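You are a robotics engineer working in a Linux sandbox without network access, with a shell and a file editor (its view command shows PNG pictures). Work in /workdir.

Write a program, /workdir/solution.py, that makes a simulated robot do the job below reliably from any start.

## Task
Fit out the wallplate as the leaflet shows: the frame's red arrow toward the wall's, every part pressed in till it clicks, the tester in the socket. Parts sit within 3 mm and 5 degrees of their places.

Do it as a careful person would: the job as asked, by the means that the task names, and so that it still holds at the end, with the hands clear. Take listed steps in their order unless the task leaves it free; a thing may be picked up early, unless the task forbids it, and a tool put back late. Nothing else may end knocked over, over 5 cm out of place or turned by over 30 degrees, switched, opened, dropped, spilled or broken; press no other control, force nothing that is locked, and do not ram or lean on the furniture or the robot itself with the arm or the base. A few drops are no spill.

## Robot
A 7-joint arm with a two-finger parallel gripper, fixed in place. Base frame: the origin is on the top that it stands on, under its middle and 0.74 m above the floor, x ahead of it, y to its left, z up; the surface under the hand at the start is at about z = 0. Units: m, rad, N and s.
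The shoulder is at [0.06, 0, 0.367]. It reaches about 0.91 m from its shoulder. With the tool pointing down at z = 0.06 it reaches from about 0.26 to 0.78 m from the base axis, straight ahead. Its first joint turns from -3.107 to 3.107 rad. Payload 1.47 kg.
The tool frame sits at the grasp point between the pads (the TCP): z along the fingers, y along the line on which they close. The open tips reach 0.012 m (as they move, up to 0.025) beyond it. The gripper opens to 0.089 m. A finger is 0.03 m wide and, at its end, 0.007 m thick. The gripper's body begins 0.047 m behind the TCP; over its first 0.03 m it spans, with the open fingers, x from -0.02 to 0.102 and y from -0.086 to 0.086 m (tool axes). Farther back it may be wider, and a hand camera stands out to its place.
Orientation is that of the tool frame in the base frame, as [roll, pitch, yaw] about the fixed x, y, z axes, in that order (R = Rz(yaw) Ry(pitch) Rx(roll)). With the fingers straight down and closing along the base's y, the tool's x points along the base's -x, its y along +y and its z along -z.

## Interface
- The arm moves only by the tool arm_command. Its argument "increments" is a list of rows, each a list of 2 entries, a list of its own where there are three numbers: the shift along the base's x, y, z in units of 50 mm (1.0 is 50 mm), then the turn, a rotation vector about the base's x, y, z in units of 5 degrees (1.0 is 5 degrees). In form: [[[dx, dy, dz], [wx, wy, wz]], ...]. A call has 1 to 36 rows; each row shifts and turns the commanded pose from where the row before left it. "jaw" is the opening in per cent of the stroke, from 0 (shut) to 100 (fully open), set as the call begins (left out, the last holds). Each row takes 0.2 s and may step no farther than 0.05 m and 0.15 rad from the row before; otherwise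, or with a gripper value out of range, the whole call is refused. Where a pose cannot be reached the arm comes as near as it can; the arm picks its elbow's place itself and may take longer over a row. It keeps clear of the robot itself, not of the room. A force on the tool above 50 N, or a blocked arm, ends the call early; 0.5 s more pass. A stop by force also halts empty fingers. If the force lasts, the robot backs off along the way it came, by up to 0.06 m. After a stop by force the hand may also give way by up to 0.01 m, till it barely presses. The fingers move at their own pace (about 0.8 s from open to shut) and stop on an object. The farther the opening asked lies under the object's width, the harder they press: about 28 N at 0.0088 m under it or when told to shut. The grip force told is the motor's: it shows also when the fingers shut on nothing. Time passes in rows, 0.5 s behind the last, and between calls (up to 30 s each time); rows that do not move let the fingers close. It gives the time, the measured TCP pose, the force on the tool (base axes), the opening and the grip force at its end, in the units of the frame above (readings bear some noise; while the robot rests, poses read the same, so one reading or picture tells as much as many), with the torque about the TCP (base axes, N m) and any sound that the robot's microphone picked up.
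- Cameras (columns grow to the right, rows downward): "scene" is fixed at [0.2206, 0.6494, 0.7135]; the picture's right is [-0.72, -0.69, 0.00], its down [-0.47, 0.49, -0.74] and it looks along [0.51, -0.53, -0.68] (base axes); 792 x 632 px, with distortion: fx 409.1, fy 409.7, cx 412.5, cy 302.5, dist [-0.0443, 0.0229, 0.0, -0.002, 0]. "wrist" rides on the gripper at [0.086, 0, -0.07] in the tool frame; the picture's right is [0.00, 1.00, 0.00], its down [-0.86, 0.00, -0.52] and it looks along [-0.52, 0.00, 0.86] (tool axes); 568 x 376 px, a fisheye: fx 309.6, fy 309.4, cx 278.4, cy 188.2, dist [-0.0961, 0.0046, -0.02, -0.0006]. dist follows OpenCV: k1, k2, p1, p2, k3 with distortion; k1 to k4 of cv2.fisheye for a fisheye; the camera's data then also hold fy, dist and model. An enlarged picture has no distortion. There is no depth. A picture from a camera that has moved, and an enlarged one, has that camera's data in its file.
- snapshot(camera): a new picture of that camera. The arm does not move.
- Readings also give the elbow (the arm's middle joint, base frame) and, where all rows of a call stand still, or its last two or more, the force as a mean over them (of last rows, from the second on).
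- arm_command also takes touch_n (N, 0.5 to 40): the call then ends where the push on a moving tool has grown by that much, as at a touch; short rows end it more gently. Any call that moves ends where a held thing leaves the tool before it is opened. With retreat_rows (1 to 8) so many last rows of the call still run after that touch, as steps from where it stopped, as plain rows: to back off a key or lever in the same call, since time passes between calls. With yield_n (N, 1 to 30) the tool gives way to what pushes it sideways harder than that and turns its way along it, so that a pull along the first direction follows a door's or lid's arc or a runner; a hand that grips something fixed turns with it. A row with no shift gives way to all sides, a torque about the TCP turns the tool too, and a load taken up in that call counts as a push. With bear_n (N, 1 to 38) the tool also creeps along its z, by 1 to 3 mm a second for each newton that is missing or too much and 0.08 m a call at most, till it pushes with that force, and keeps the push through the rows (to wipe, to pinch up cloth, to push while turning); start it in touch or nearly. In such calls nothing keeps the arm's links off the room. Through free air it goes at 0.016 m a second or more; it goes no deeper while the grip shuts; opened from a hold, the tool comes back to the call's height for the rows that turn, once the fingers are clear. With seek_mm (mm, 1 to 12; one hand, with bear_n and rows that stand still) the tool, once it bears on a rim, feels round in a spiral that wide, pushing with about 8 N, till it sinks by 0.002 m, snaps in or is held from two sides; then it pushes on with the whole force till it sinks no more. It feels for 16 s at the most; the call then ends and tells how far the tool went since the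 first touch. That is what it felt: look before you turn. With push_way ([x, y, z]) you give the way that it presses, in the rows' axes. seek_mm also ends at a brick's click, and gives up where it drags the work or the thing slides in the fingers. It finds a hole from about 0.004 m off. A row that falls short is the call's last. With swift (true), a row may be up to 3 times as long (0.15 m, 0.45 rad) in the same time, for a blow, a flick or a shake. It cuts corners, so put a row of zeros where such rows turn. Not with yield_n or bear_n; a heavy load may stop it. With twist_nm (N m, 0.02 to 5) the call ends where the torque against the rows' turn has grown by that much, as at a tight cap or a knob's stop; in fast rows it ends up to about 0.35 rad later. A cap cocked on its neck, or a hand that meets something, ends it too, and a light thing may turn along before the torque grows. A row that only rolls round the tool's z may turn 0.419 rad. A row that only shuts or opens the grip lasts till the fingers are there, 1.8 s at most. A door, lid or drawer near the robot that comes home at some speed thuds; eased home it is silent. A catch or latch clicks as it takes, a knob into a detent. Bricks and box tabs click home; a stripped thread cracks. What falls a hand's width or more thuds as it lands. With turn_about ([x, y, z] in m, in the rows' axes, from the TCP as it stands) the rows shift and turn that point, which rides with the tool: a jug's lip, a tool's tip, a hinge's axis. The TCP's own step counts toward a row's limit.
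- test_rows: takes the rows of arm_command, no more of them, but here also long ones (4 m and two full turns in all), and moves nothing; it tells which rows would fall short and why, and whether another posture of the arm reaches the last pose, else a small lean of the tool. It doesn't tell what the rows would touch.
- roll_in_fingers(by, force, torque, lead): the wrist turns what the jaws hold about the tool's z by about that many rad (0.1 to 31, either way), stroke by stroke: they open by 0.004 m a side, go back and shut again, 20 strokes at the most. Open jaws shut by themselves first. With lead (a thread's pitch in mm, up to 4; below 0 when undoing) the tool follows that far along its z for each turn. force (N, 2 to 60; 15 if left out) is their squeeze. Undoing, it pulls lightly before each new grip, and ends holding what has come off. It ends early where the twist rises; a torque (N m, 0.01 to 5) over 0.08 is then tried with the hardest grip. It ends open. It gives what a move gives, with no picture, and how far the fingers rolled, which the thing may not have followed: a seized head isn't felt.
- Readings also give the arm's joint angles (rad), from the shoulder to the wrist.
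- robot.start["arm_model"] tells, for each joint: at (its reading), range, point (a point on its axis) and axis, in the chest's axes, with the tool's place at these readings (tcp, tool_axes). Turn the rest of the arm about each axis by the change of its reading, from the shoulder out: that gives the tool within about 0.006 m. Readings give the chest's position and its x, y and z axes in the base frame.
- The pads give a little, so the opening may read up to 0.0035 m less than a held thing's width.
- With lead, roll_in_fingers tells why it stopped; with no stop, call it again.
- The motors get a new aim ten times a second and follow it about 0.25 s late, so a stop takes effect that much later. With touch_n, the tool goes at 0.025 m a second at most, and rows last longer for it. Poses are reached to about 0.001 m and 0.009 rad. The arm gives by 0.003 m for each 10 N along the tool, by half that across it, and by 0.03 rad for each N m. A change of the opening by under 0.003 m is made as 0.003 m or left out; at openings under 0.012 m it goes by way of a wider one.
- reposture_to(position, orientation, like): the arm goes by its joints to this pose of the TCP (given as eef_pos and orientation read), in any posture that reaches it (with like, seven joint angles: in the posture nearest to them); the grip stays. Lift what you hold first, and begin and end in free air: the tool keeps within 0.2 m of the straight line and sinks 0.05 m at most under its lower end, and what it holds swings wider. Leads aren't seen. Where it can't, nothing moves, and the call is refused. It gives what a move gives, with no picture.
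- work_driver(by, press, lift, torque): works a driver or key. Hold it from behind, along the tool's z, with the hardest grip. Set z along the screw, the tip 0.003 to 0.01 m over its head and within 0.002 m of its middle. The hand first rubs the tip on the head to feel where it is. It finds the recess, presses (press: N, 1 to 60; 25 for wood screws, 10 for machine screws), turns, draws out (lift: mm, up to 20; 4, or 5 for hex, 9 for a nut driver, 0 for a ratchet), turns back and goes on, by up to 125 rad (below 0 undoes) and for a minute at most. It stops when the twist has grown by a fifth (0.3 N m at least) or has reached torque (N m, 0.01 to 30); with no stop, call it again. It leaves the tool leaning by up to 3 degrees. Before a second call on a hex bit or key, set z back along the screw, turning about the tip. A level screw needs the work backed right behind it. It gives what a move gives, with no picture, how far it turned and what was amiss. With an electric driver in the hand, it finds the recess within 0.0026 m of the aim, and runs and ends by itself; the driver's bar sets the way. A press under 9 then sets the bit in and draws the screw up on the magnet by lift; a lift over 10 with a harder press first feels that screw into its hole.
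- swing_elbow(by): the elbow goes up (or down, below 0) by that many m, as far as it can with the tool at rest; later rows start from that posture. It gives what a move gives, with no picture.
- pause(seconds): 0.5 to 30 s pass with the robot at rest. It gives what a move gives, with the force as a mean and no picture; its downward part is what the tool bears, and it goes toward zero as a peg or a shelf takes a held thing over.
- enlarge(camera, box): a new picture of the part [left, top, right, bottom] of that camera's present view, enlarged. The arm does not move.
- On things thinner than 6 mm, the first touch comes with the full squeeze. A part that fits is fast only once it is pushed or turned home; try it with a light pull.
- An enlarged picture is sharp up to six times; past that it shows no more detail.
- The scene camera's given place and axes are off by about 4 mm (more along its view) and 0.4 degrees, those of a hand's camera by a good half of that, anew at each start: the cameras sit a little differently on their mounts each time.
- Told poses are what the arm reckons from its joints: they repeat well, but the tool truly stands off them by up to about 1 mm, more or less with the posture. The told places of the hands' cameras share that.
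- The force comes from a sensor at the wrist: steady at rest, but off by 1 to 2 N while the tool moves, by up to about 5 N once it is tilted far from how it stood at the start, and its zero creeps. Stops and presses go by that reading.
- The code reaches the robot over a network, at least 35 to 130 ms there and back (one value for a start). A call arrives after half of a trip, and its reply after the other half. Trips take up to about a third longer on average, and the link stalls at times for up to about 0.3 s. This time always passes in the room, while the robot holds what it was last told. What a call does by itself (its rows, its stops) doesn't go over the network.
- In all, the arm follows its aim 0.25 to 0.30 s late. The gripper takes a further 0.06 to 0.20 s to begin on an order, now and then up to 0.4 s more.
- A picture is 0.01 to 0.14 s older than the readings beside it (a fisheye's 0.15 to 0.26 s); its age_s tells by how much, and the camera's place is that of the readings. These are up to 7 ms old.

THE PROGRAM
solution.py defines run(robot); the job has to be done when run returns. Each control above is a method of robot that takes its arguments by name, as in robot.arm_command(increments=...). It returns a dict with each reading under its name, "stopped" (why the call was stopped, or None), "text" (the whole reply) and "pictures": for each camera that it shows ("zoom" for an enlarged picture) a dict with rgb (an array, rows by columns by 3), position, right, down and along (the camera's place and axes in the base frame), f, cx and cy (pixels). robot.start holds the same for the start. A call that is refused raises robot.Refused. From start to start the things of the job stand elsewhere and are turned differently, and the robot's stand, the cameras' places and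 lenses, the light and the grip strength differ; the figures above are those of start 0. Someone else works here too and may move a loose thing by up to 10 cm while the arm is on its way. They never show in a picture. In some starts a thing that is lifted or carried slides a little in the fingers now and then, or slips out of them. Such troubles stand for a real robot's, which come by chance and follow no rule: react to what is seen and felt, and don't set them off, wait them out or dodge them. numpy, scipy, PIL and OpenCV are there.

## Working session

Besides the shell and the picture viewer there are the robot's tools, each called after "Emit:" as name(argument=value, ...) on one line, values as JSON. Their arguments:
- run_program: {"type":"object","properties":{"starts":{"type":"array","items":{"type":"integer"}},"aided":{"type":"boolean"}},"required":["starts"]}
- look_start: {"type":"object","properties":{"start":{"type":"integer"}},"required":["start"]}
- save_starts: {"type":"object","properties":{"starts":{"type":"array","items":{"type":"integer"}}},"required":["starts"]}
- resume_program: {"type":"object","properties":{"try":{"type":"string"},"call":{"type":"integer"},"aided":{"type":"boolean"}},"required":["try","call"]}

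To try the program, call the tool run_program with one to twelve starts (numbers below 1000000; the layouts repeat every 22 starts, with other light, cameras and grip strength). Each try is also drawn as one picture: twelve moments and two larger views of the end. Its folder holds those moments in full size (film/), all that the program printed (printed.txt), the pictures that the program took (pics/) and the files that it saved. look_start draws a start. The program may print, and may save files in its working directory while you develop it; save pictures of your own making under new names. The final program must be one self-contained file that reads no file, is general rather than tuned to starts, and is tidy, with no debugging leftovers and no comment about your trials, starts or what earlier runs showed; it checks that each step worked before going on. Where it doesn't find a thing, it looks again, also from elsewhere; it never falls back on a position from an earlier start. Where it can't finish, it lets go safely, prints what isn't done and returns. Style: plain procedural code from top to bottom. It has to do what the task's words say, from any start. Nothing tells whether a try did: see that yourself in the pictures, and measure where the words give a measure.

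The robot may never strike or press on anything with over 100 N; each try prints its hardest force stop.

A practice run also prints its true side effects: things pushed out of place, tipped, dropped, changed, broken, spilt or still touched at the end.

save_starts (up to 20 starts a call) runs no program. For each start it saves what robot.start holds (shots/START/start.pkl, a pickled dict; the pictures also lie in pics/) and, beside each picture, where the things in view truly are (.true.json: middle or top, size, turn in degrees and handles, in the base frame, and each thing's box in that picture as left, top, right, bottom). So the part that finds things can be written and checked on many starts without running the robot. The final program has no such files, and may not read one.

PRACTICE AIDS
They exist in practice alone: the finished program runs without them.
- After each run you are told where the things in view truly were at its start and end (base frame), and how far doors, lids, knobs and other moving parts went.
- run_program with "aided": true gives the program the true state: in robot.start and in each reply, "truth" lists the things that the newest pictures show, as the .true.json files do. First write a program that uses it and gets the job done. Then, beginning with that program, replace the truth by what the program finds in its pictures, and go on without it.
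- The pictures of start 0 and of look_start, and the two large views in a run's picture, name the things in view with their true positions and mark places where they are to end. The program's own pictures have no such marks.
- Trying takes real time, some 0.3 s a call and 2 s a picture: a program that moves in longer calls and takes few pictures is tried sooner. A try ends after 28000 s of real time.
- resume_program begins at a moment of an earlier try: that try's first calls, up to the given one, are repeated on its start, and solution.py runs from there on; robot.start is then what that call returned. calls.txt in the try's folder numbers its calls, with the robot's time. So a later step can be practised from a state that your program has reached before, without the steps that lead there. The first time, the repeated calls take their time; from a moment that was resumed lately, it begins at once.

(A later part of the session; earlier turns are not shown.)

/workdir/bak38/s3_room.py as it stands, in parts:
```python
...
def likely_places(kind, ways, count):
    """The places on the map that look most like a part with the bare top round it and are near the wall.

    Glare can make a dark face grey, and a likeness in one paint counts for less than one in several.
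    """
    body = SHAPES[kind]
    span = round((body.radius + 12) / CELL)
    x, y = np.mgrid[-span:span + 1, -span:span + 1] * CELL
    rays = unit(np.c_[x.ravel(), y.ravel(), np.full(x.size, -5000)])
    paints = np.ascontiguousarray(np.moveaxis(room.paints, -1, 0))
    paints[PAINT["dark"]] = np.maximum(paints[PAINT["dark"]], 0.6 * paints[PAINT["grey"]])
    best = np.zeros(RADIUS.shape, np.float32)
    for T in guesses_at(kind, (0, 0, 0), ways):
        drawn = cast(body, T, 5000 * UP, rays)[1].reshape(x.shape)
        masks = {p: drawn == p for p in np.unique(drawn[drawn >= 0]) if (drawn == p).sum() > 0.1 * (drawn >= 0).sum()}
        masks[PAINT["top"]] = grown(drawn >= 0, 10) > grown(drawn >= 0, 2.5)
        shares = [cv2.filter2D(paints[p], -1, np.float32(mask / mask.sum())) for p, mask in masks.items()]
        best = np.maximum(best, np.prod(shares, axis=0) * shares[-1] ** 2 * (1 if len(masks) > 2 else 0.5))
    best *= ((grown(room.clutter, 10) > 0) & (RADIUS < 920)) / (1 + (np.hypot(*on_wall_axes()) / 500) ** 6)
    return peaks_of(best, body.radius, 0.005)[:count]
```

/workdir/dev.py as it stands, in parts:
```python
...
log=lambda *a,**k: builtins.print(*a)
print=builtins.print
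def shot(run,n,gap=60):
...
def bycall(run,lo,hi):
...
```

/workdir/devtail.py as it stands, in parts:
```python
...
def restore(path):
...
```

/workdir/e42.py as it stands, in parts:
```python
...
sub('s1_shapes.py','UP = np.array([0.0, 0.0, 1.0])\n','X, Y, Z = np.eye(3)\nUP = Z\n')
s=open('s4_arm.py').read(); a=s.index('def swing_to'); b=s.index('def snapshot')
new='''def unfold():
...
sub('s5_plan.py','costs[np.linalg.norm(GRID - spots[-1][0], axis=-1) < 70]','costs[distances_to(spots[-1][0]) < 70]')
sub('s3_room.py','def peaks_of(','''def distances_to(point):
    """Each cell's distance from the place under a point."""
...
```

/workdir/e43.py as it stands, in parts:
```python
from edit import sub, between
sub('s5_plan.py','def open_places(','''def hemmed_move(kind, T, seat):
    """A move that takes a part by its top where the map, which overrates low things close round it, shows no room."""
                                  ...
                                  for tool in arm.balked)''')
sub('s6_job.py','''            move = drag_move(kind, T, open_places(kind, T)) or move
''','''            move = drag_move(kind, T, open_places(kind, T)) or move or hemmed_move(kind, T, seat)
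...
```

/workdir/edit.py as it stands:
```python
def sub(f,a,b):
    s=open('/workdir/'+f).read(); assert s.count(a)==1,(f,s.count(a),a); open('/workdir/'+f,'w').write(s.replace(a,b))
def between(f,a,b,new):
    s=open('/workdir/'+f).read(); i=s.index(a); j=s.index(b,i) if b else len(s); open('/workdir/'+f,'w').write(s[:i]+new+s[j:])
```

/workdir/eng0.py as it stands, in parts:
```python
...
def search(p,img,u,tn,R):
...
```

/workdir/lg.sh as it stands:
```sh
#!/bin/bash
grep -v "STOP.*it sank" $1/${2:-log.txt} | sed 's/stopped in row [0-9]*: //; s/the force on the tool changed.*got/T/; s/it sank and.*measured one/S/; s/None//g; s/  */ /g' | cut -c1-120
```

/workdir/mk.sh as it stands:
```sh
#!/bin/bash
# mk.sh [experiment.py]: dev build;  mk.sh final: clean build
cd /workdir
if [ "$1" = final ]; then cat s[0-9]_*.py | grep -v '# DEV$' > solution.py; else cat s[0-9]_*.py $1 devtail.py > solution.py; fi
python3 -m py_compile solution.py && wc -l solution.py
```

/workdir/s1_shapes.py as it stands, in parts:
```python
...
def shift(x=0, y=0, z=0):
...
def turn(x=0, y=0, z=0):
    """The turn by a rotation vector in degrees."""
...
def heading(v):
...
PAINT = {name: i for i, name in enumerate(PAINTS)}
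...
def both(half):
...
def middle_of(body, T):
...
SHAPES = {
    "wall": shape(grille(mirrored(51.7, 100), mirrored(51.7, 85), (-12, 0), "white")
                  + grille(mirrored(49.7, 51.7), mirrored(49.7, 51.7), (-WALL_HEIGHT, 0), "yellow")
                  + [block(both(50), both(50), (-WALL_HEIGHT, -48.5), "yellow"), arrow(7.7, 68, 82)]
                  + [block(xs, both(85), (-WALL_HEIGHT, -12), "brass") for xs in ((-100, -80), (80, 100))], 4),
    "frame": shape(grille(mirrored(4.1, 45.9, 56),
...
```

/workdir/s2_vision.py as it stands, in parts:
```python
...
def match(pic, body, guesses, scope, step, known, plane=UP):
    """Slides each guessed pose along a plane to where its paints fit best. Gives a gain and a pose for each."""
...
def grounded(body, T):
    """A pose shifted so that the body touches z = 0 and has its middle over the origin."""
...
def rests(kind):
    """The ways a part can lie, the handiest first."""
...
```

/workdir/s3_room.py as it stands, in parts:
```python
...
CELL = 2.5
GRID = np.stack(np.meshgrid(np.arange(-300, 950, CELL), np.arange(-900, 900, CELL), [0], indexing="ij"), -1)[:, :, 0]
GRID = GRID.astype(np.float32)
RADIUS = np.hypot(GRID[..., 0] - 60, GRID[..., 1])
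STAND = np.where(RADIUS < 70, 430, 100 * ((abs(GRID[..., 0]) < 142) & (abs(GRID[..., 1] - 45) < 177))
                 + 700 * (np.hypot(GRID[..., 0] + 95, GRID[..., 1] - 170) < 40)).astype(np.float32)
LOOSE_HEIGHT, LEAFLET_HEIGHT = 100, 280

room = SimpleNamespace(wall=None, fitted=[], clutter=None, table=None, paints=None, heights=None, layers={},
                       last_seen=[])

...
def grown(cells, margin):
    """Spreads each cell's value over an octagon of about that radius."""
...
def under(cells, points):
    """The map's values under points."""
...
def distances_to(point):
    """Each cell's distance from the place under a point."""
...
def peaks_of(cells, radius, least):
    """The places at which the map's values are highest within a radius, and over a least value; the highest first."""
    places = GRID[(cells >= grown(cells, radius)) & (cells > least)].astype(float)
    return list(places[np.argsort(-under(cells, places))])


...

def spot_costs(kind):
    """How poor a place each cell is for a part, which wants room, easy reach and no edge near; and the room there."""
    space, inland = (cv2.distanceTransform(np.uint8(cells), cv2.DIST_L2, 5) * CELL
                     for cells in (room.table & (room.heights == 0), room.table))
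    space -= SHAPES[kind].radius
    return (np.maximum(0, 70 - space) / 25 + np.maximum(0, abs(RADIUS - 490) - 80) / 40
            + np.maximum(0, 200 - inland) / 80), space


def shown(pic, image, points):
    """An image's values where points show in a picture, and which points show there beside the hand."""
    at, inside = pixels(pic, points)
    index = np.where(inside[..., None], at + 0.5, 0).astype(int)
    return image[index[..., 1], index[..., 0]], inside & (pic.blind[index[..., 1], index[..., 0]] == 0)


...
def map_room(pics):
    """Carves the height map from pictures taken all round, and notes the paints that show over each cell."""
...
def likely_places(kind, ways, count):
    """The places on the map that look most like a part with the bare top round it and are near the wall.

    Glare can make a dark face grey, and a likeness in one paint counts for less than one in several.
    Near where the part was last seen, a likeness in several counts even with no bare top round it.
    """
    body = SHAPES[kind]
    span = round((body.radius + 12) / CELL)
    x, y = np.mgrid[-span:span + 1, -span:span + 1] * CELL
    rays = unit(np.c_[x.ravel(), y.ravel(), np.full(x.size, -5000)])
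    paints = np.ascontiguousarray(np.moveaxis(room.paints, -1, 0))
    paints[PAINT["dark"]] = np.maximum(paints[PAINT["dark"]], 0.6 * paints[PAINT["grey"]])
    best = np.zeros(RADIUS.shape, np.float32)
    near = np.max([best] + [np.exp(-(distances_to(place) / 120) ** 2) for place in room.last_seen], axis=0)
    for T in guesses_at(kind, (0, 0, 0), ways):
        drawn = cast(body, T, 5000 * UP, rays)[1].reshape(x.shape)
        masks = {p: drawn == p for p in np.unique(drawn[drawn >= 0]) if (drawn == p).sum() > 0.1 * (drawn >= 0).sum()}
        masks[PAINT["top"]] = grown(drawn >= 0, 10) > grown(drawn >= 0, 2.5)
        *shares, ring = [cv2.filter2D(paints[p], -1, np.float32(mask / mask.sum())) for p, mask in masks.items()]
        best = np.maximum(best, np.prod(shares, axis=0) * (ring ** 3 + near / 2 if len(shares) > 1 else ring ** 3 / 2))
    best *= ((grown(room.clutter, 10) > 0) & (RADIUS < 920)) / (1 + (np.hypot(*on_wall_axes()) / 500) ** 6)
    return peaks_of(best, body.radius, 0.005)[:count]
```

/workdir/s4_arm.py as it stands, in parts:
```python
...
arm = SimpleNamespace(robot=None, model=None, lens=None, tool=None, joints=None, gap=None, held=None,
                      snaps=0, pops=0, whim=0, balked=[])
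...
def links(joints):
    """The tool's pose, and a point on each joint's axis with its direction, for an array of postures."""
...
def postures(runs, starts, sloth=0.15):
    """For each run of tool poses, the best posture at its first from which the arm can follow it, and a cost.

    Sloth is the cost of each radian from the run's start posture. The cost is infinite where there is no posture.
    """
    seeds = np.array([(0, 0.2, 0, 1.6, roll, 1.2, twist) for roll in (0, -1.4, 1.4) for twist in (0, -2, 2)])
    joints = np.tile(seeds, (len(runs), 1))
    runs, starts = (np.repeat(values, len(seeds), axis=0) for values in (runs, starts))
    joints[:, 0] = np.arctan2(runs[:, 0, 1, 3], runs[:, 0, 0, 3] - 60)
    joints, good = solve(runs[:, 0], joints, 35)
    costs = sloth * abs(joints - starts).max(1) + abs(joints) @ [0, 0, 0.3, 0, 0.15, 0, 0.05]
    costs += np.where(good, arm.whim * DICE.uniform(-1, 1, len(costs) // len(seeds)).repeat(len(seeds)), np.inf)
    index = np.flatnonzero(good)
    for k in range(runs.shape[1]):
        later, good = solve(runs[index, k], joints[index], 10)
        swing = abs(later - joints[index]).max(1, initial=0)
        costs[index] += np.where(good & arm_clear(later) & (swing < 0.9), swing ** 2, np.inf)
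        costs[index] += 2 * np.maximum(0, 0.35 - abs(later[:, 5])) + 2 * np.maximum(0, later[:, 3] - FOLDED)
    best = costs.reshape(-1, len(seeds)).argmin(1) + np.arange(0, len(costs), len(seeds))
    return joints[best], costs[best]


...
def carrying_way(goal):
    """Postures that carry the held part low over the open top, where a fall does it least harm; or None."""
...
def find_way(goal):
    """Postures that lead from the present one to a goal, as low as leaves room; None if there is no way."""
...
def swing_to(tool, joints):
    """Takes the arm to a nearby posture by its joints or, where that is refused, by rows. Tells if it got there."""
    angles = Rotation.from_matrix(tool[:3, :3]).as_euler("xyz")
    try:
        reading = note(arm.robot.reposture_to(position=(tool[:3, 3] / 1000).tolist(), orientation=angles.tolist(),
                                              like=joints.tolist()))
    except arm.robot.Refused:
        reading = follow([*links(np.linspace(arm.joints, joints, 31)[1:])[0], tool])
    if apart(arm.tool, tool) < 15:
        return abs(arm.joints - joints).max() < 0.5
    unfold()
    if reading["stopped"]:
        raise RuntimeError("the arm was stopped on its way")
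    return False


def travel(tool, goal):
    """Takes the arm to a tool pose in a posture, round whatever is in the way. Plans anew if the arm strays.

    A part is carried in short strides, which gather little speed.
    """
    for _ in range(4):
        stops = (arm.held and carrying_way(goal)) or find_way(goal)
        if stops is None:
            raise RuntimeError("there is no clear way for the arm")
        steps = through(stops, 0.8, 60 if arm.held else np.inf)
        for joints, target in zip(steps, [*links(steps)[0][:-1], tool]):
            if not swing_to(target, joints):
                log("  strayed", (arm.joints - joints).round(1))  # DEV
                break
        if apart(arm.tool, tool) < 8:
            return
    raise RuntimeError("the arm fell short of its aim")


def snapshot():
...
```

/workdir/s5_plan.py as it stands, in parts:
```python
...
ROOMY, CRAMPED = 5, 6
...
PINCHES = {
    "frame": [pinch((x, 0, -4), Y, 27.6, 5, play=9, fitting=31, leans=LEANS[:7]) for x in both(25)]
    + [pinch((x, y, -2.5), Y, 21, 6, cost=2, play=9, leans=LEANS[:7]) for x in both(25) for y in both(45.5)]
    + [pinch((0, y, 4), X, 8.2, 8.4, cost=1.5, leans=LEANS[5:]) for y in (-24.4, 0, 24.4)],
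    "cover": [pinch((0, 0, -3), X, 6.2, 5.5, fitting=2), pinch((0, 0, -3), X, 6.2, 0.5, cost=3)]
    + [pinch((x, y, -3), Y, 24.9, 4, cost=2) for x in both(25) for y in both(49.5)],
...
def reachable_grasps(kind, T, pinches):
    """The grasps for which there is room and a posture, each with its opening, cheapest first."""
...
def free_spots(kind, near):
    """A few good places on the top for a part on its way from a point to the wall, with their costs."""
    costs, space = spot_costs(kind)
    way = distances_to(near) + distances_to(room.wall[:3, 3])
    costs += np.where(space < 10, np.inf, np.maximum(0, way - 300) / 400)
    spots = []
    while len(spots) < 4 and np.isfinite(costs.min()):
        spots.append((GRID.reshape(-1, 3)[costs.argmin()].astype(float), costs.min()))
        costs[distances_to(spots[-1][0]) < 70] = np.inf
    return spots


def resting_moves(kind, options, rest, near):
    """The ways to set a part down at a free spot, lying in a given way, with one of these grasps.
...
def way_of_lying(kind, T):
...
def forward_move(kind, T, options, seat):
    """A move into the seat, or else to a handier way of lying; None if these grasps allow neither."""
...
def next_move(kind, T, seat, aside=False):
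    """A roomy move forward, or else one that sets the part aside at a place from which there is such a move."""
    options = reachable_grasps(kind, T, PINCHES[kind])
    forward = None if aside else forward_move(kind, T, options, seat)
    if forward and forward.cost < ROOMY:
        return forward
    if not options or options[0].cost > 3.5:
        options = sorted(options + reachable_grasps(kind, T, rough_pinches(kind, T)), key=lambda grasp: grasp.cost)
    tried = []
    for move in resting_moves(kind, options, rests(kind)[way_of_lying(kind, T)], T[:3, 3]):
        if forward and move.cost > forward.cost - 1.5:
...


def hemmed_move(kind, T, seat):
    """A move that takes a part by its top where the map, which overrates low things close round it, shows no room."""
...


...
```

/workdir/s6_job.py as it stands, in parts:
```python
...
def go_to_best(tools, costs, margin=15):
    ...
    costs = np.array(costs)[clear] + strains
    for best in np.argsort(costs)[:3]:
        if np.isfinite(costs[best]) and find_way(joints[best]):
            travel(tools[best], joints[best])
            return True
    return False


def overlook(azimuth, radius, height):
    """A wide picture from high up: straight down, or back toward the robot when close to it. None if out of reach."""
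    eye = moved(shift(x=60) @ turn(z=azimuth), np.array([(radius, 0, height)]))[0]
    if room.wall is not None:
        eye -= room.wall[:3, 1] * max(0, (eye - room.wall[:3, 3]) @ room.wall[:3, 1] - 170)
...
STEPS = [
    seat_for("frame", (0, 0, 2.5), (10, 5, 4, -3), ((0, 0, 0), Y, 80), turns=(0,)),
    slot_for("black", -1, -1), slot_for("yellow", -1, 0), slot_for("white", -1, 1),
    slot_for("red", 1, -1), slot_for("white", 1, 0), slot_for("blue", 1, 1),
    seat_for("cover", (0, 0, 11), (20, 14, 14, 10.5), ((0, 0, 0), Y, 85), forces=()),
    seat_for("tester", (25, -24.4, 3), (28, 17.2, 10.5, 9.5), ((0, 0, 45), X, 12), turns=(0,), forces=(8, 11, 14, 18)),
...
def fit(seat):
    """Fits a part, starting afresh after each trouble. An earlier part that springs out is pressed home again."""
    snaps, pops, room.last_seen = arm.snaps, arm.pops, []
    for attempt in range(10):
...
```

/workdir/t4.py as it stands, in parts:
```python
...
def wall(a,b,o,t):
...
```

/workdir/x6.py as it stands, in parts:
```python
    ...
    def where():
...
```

```bash
cd /workdir
cat > t37.py <<'EOF'
from t32 import *
import re,multiprocessing as mp
def cases(run):
    calls=[int(l.split('@')[1]) for l in open(run+'/printed.txt') if l.startswith('Trouble')];k=0;pend=[];last=None
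    for l in open(run+'/log.txt'):
        if l.startswith('STEP'): step=int(l.split()[1]);pend=[]
        m=re.match(r'\s*identify (\w+) (\w+) ([\d.]+) \[(.*?)\] \[(.*?)\] (\d)',l)
        if m: last=m
        if l.startswith('Trouble'):
            if 'slipped' in l or 'not close' in l or 'where it' in l: pend=[calls[k]]
            k+=1
        if l.startswith('  cost') and pend and float(last[3])>0.64:
            T=shift(*map(float,last[4].split()))@turn(*map(float,last[5].split()))
            yield run[5:],step,pend[0],middle_of(SHAPES[last[1]],T);pend=[]
def job(c):
    run,step,call,p=c;restore(f'runs/{run}/state{step}.pkl');kind=STEPS[step].kind;room.former=room.paints;room.last_seen=[]
    names=[n for n in bycall(run,call,call+60) if 'wrist' in n][:8]
    if len(names)<8: return
    map_room([shot(run,n,88.8) for n in names]);out=[]
    for former in (room.paints,room.former):
        room.former=former;P=likely_places(kind,rests(kind),40);d=[np.hypot(*(q-p)[:2]) for q in P]
        out.append(next(((i,round(x)) for i,x in enumerate(d) if x<22),None))
    return run[2:],kind,call,p.round().tolist(),out
if __name__=='__main__':
    C=[c for r in sorted(glob.glob('runs/042_*')+glob.glob('runs/038_start1[12][1248]')+glob.glob('runs/036_start128')) for c in cases(r)]
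    for r in mp.Pool(2).map(job,C,1):
        if r and (r[4][0] is None or r[4][1] is None or r[4][0][0] or r[4][1][0]): print(*r)
    print(len(C))
EOF
cat > e44.py <<'EOF'
from edit import sub
sub('s3_room.py','''    Near where the part was last seen, a likeness in several counts even with no bare top round it.
''','''    A low thing that was not there before the part got lost comes first, whatever it looks like.
''')
sub('s3_room.py','''    near = np.max([best] + [np.exp(-(distances_to(place) / 120) ** 2) for place in room.last_seen], axis=0)
''','')
sub('s3_room.py','''        *shares, ring = [cv2.filter2D(paints[p], -1, np.float32(mask / mask.sum())) for p, mask in masks.items()]
        best = np.maximum(best, np.prod(shares, axis=0) * (ring ** 3 + near / 2 if len(shares) > 1 else ring ** 3 / 2))
''','''        shares = [cv2.filter2D(paints[p], -1, np.float32(mask / mask.sum())) for p, mask in masks.items()]
        best = np.maximum(best, np.prod(shares, axis=0) * shares[-1] ** 2 * (1 if len(masks) > 2 else 0.5))
    changed = np.delete(room.paints - room.former, PAINT["top"], axis=2).max(2) * (grown(room.clutter, 10) < 70)
    best += 3 * cv2.GaussianBlur(np.maximum(changed, 0), (0, 0), body.radius / 3 / CELL) ** 2
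''')
sub('s3_room.py','''room = SimpleNamespace(wall=None, fitted=[], clutter=None, table=None, paints=None, heights=None, layers={},
                       last_seen=[])''','''# Former holds the paints as they were when the work on the present part began.
room = SimpleNamespace(wall=None, fitted=[], clutter=None, table=None, paints=None, heights=None, layers={},
                       former=None, last_seen=[])''')
sub('s6_job.py','snaps, pops, room.last_seen = arm.snaps, arm.pops, []','snaps, pops, room.former, room.last_seen = arm.snaps, arm.pops, room.paints.copy(), []')
EOF
python3 e44.py; time python3 t37.py; python3 - <<'EOF'
from dev import *
import re
restore('runs/042_start100/state6.pkl');out=[]
for f in glob.glob('runs/04[12]*/log.txt')+glob.glob('runs/03[68]*/log.txt')+glob.glob('runs/027*/log.txt'):
    for l in open(f):
        m=re.search(r'REFUSED.*?\[(.*?)\] \[(.*?)\]',l)
        if m:
            a,b=(np.array(list(map(float,m[i].split()))) for i in (1,2));p=links(np.linspace(a,b,8))[1][:,2]
            d=np.hypot(p[:,0]+95,p[:,1]-170);out.append((round(d.min(),-1),round(max(a[3],b[3]),1)>2.8))
from collections import Counter
print(sorted((int(k[0]),int(k[1]),v) for k,v in Counter((min(d,250),f) for d,f in out).items()))
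EOF
```

```text
8_start112 blue 744 [346.0, 295.0, 12.0] [None, None]
8_start121 white 422 [717.0, 283.0, 11.0] [(0, 3), (1, 3)]
8_start122 white 422 [469.0, -108.0, 11.0] [(0, 1), (1, 1)]
8_start122 red 670 [190.0, -352.0, 11.0] [(15, 16), (0, 16)]
2_start100 black 168 [581.0, -232.0, 20.0] [None, None]
2_start112 yellow 304 [472.0, 163.0, 70.0] [None, None]
2_start125 blue 579 [465.0, 351.0, 12.0] [None, None]
37
[(30, 0, 1), (40, 0, 35), (50, 0, 3), (70, 0, 1), (90, 0, 1), (100, 0, 3), (110, 0, 4), (110, 1, 1), (120, 0, 6), (120, 1, 8), (130, 0, 8), (130, 1, 2), (140, 0, 4), (180, 1, 1), (190, 0, 1), (210, 1, 1), (220, 1, 2), (230, 0, 1), (250, 0, 8), (250, 1, 5)]
real	2m40.545s
user	5m10.028s
sys	0m1.946s
```

```bash
cd /workdir && ./lg.sh runs/042_start116 | sed -n '/fell from/,/not found/p' | grep identify | head -8 | cut -c1-60; ./lg.sh runs/042_start126 | sed -n '/did not close/,/not found/p' | grep identify | head -6 | cut -c1-60;  ./lg.sh runs/042_start105 | sed -n '/STEP 5/,/STEP 6/p' | grep -B1 " cost" | grep identify | tail -3 | cut -c1-60; cat > t38.py <<'EOF'
from t37 import *
ims=[]
for run,step,call in (('042_start125',6,579),('042_start116',4,446),('042_start105',5,597),('042_start126',1,123)):
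    restore(f'runs/{run}/state{step}.pkl');kind=STEPS[step].kind;former=room.paints
    names=[n for n in bycall(run,call,call+60) if 'wrist' in n][:8];map_room([shot(run,n,88.8) for n in names])
    for room.former in (room.paints,former): print(run,[p[:2].round().astype(int).tolist() for p in likely_places(kind,rests(kind),4)])
EOF
python3 t38.py
```

```text
 identify red yellow 0.0 [570.4 278.7 23.2] [ 97. 33. -111.]
 identify red yellow 0.0 [543.2 364.2 23.2] [ 103. 26. -118.
 identify red yellow 0.0 [559. 292.4 23.2] [ 25. 80. -29.] 1
 identify red red 0.0 [533.6 360.6 23.2] [-1. 82. 1.] 1
 identify red blue 0.58 [382.4 232.3 11.9] [ 72. -55. -59.] 
 identify red white 0.0 [166.7 -98.9 23.2] [-104. 25. 119.] 
 identify red white 0.0 [492. -38. 23.2] [-21. 80. 25.] 1
 identify red black 0.0 [ 51.1 -195.8 23.2] [-31. 78. 35.] 1
 identify black red 0.0 [514.6 359.7 23.2] [-114. 8. 131.] 1
 identify black black 0.32 [629.7 73.4 4.9] [-98. -85. -62.]
 identify black black 0.0 [505.5 353.1 23.2] [-114. 8. 131.]
 identify black black 0.13 [577.8 400.8 23.2] [ 59. 66. -67.
 identify black white 0.0 [ 166.7 -101.4 23.2] [-114. 8. 130
 identify black white 0.0 [350. 91.8 23.2] [-104. 25. 118.] 
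 identify white white 0.88 [474.5 342.5 22. ] [ 0. -0. 7.] 1
 identify white white 0.63 [ 527.4 -131.4 22. ] [ 0. 0. 70.]
 identify white white 0.96 [391. 364.6 22. ] [ 0. -0. 8.] 1
042_start125 [[502, 350], [362, -145], [452, 242], [240, -25]]
042_start125 [[502, 350], [360, -148], [442, 242], [240, -25]]
042_start116 [[540, 390], [228, -10], [395, 235], [165, -100]]
042_start116 [[540, 390], [395, 235], [228, -10], [165, -100]]
042_start105 [[392, 365], [162, -98], [392, 190], [530, -130]]
042_start105 [[390, 365], [162, -98], [530, -130], [412, -175]]
042_start126 [[550, 350], [565, -8], [588, 402], [640, 70]]
042_start126 [[548, 350], [578, 402], [565, -8], [375, 205]]
```

```bash
cd /workdir
cat > e45.py <<'EOF'
from edit import sub
sub('s3_room.py','''    places = GRID[(cells >= grown(cells, radius))''','''    places = GRID[(np.float32(cells) >= grown(cells, radius))''')
sub('s3_room.py','''STAND = np.where(RADIUS < 70, 430, 100 * ((abs(GRID[..., 0]) < 142) & (abs(GRID[..., 1] - 45) < 177))
                 + 700 * (np.hypot(GRID[..., 0] + 95, GRID[..., 1] - 170) < 40)).astype(np.float32)''',
'''FROM_MAST = np.hypot(GRID[..., 0] + 95, GRID[..., 1] - 170)
PLATE = (abs(GRID[..., 0]) < 142) & (abs(GRID[..., 1] - 45) < 177)
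STAND = np.select([FROM_MAST < 40, RADIUS < 70, PLATE], [800, 430, 100]).astype(np.float32)''')
s=open('s3_room.py').read(); a=s.index('def spot_costs'); b=s.index('def shown')
open('s3_room.py','w').write(s[:a]+'''def spot_costs(kind):
    """How poor a place each cell is for a part, and the room that it has there.

    A good place has room round it and is in easy reach, with no edge near and nothing tall in a leaning hand's way.
    """
    space, inland, leeway = (cv2.distanceTransform(np.uint8(cells), cv2.DIST_L2, 5) * CELL for cells in
                             (room.table & (room.heights == 0), room.table, room.heights < LOOSE_HEIGHT))
    space -= SHAPES[kind].radius
    return (np.maximum(0, 70 - space) / 25 + np.maximum(0, abs(RADIUS - 490) - 80) / 40
            + np.maximum(0, 200 - inland) / 80 + np.maximum(0, 200 - leeway) / 80), space


'''+s[b:])
sub('s4_arm.py','''    seeds = np.array([(0, 0.2, 0, 1.6, roll, 1.2, twist) for roll in (0, -1.4, 1.4) for twist in (0, -2, 2)])
''','''    seeds = np.array([(0, 0.2, 0, 1.6, roll, 1.2, twist) for roll in (0, -1.4, 1.4) for twist in (0, -2, 2)]
                     + [(swing, -0.5, -swing, 2.4, 0, 1.2, 0) for swing in both(0.5)])
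''')
sub('s4_arm.py','joints[:, 0] = np.arctan2(','joints[:, 0] += np.arctan2(')
sub('s4_arm.py','''    index = np.flatnonzero(good)
''','''    costs += np.maximum(0, 165 - under(FROM_MAST, links(joints)[1][:, 2])) / 40
    index = np.flatnonzero(good)
''')
sub('s4_arm.py','''    if reading["stopped"]:
        raise''','''    if reading["stopped"] and "body" not in reading["stopped"]:
        raise''')
sub('s4_arm.py','''def travel(tool, goal):
    """Takes the arm to a tool pose in a posture, round whatever is in the way. Plans anew if the arm strays.

    A part is carried in short strides, which gather little speed.
    """
    for _ in range(4):
        stops = (arm.held and carrying_way(goal)) or find_way(goal)
        if stops is None:
            raise RuntimeError("there is no clear way for the arm")
''','''def reach(tool, goal):
    """Takes the arm to a tool pose in a posture, round whatever is in the way, and tells whether it got there.

    It plans anew if the arm strays. A part is carried in short strides, which gather little speed.
    """
    for _ in range(4):
        stops = (arm.held and carrying_way(goal)) or find_way(goal)
        if stops is None:
            break
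''')
sub('s4_arm.py','''            return
    raise RuntimeError("the arm fell short of its aim")
''','''            return True
    return False


def travel(tool, goal):
    if not reach(tool, goal):
        raise RuntimeError("the arm found no way to its aim")
''')
sub('s6_job.py','''    for best in np.argsort(costs)[:3]:
        if np.isfinite(costs[best]) and find_way(joints[best]):
            travel(tools[best], joints[best])
            return True
    return False
''','''    return any(np.isfinite(costs[best]) and reach(tools[best], joints[best]) for best in np.argsort(costs)[:3])
''')
sub('s5_plan.py','costs[distances_to(spots[-1][0]) < 70]','costs[distances_to(spots[-1][0]) < 90]')
s=open('s5_plan.py').read(); a=s.index('    tried = []\n'); b=s.index('def hemmed_move')
open('s5_plan.py','w').write(s[:a]+'''    tried, detours = [], [(forward.cost, forward)] if forward else []
    for move in resting_moves(kind, options, rests(kind)[way_of_lying(kind, T)], T[:3, 3]):
        if forward and move.cost > forward.cost - 1.5:
            break
        beside = [goal for goal in tried if np.linalg.norm((goal - move.goal)[:3, 3]) < 45]
        if len(beside) < 7 and not any(np.allclose(move.goal, goal) for goal in beside):
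            tried.append(move.goal)
            if later := forward_move(kind, move.goal, reachable_grasps(kind, move.goal, PINCHES[kind]), seat):
                if later.cost < ROOMY:
                    return move
                detours.append((later.cost + 1.5, move))
    if detours:
        return min(detours, key=lambda detour: detour[0])[1]
    moves = resting_moves(kind, options, grounded(SHAPES[kind], T), T[:3, 3])
    return next((move for move in moves if np.linalg.norm((move.goal - T)[:3, 3]) > 60), None)


'''+s[b:])
EOF
python3 e45.py && cat > t39.py <<'EOF'
from t32 import *
for st,T0 in (('042_start118/state5',shift(532.3,-178.1,9.4)@turn(-56,-171,0)),('042_start122/state4',shift(30,-453,9.4)@turn(-56,-171,0))):
    restore(f'runs/{st}.pkl');T=T0;seat=STEPS[5];arm.gap=60
    for _ in range(6):
        arm.joints=np.array([np.radians(heading(T[:3,3]-60*X)),0,0,1.4,0,1.4,0]);t=time.time();mv=next_move('white',T,seat)
        print(st,round(time.time()-t,1),mv and (mv.fits,round(mv.cost,1),mv.goal[:3,3].round()))
        if not mv or mv.fits: break
        T=mv.goal
for st in ('042_start100/state0','042_start122/state0','042_start121/state0','038_start113/state0'):
    restore(f'runs/{st}.pkl');arm.gap=88;ahead=heading(room.wall[:3,3]-60*X);res=[]
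    def reach(tool,goal):
        res.append((goal[:3].round(1).tolist(),int(under(FROM_MAST,links(goal[None])[1][0,2])),find_way(goal) is not None));arm.joints=goal;return True
    snapshot=lambda:1;arm.joints=np.array([np.radians(ahead),0,0,1.4,0,1.4,0])
    print([overlook(ahead+a,r,420) for a,r in ((-45,370),(0,370),(45,370),(40,480))],res)
EOF
python3 t39.py; python3 t33.py 1
```

```text
042_start118/state5 5.0 (False, np.float64(3.2), array([332., 325.,   9.]))
042_start118/state5 5.0 (False, np.float64(5.4), array([327., 320.,  23.]))
042_start118/state5 2.2 (False, np.float64(2.6), array([324., 325.,  23.]))
042_start118/state5 0.4 (False, np.float64(4.7), array([330., 325.,  22.]))
042_start118/state5 0.2 (True, np.float64(0.6), array([548., 167.,  55.]))
042_start122/state4 2.2 (False, np.float64(2.4), array([ 578., -238.,    9.]))
042_start122/state4 0.3 (False, np.float64(4.6), array([ 575., -164.,   23.]))
042_start122/state4 0.4 (False, np.float64(3.7), array([ 575., -170.,   22.]))
042_start122/state4 0.1 (True, np.float64(0.7), array([ 355., -270.,   55.]))
fits False 124 fallback 0 time [0.1 0.1 0.4]
 new [ 9.2 32.6 39.1  1.6  1. ] old [ 7.5 63.  88.1  1.8  7. ]
fits True 108 fallback 0 time [0.1 0.1 0.2]
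 new [11.5 57.3 90.3  3.   1.5] old [  9.3 102.8 155.3   3.6   7.1]
038_start114 8 True False 0.2 [ 14.  58. 156.   3.   2.] [  7. 138. 238.   4.  12.]Traceback (most recent call last):
  File "<string>", line 987, in swing_to
AttributeError: 'NoneType' object has no attribute 'reposture_to'

During handling of the above exception, another exception occurred:

Traceback (most recent call last):
  File "/workdir/t39.py", line 14, in <module>
    print([overlook(ahead+a,r,420) for a,r in ((-45,370),(0,370),(45,370),(40,480))],res)
           ~~~~~~~~^^^^^^^^^^^^^^^
  File "<string>", line 1333, in overlook
  File "<string>", line 1323, in go_to_best
  File "<string>", line 1323, in <genexpr>
  File "<string>", line 1010, in reach
  File "<string>", line 989, in swing_to
AttributeError: 'NoneType' object has no attribute 'Refused'
```

```bash
cd /workdir && sed -i '2,8d' t39.py && sed -i '1a import dev' t39.py && sed -i 's/^    snapshot=lambda:1;/    dev.reach=reach;dev.snapshot=lambda:1;/' t39.py && python3 t39.py
```

```text
[1, 1, 1, 1] [([-1.9, -0.7, 0.3], 212, True), ([-0.2, -0.7, -0.4], 129, True), ([0.1, -0.7, 0.0], 187, True), ([-0.0, -0.4, 0.0], 177, True)]
[1, 1, 1, 1] [([-1.9, -0.7, 0.3], 212, True), ([-0.2, -0.7, -0.4], 127, True), ([0.1, -0.7, -0.0], 187, True), ([-0.0, -0.4, -0.0], 177, True)]
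[1, 1, 1, 1] [([-0.1, -0.7, -0.4], 160, True), ([0.3, -0.7, -0.0], 216, True), ([1.0, -0.7, -0.0], 333, True), ([1.0, -0.4, -0.0], 272, True)]
[1, 1, 1, 1] [([-1.7, -0.7, 0.3], 190, True), ([-0.1, -0.7, -0.4], 152, True), ([0.2, -0.7, -0.0], 208, True), ([0.1, -0.4, -0.0], 189, True)]
```

```bash
cd /workdir && sed -i 's/for swing in both(0.5)/for swing in both(0.8)/' s4_arm.py && python3 t39.py | cut -c1-150 && ./mk.sh && mkdir -p bak43 && cp s[0-9]_*.py bak43/
```

```text
[1, 1, 1, 1] [([-1.9, -0.7, 0.4], 227, True), ([-0.1, -0.8, -0.4], 149, True), ([0.1, -0.7, 0.0], 187, True), ([-0.0, -0.4, 0.0], 177, True)]
[1, 1, 1, 1] [([-1.9, -0.7, 0.4], 227, True), ([-0.1, -0.8, -0.4], 149, True), ([0.1, -0.7, -0.0], 187, True), ([-0.0, -0.4, -0.0], 177, True)]
[1, 1, 1, 1] [([0.0, -0.8, -0.4], 180, True), ([0.3, -0.7, -0.0], 216, True), ([1.0, -0.7, -0.0], 333, True), ([1.0, -0.4, -0.0], 272, True)]
[1, 1, 1, 1] [([-1.8, -0.7, 0.4], 203, True), ([-0.0, -0.8, -0.4], 173, True), ([0.2, -0.7, -0.0], 208, True), ([0.1, -0.4, -0.0], 189, True)]
1901 solution.py
```

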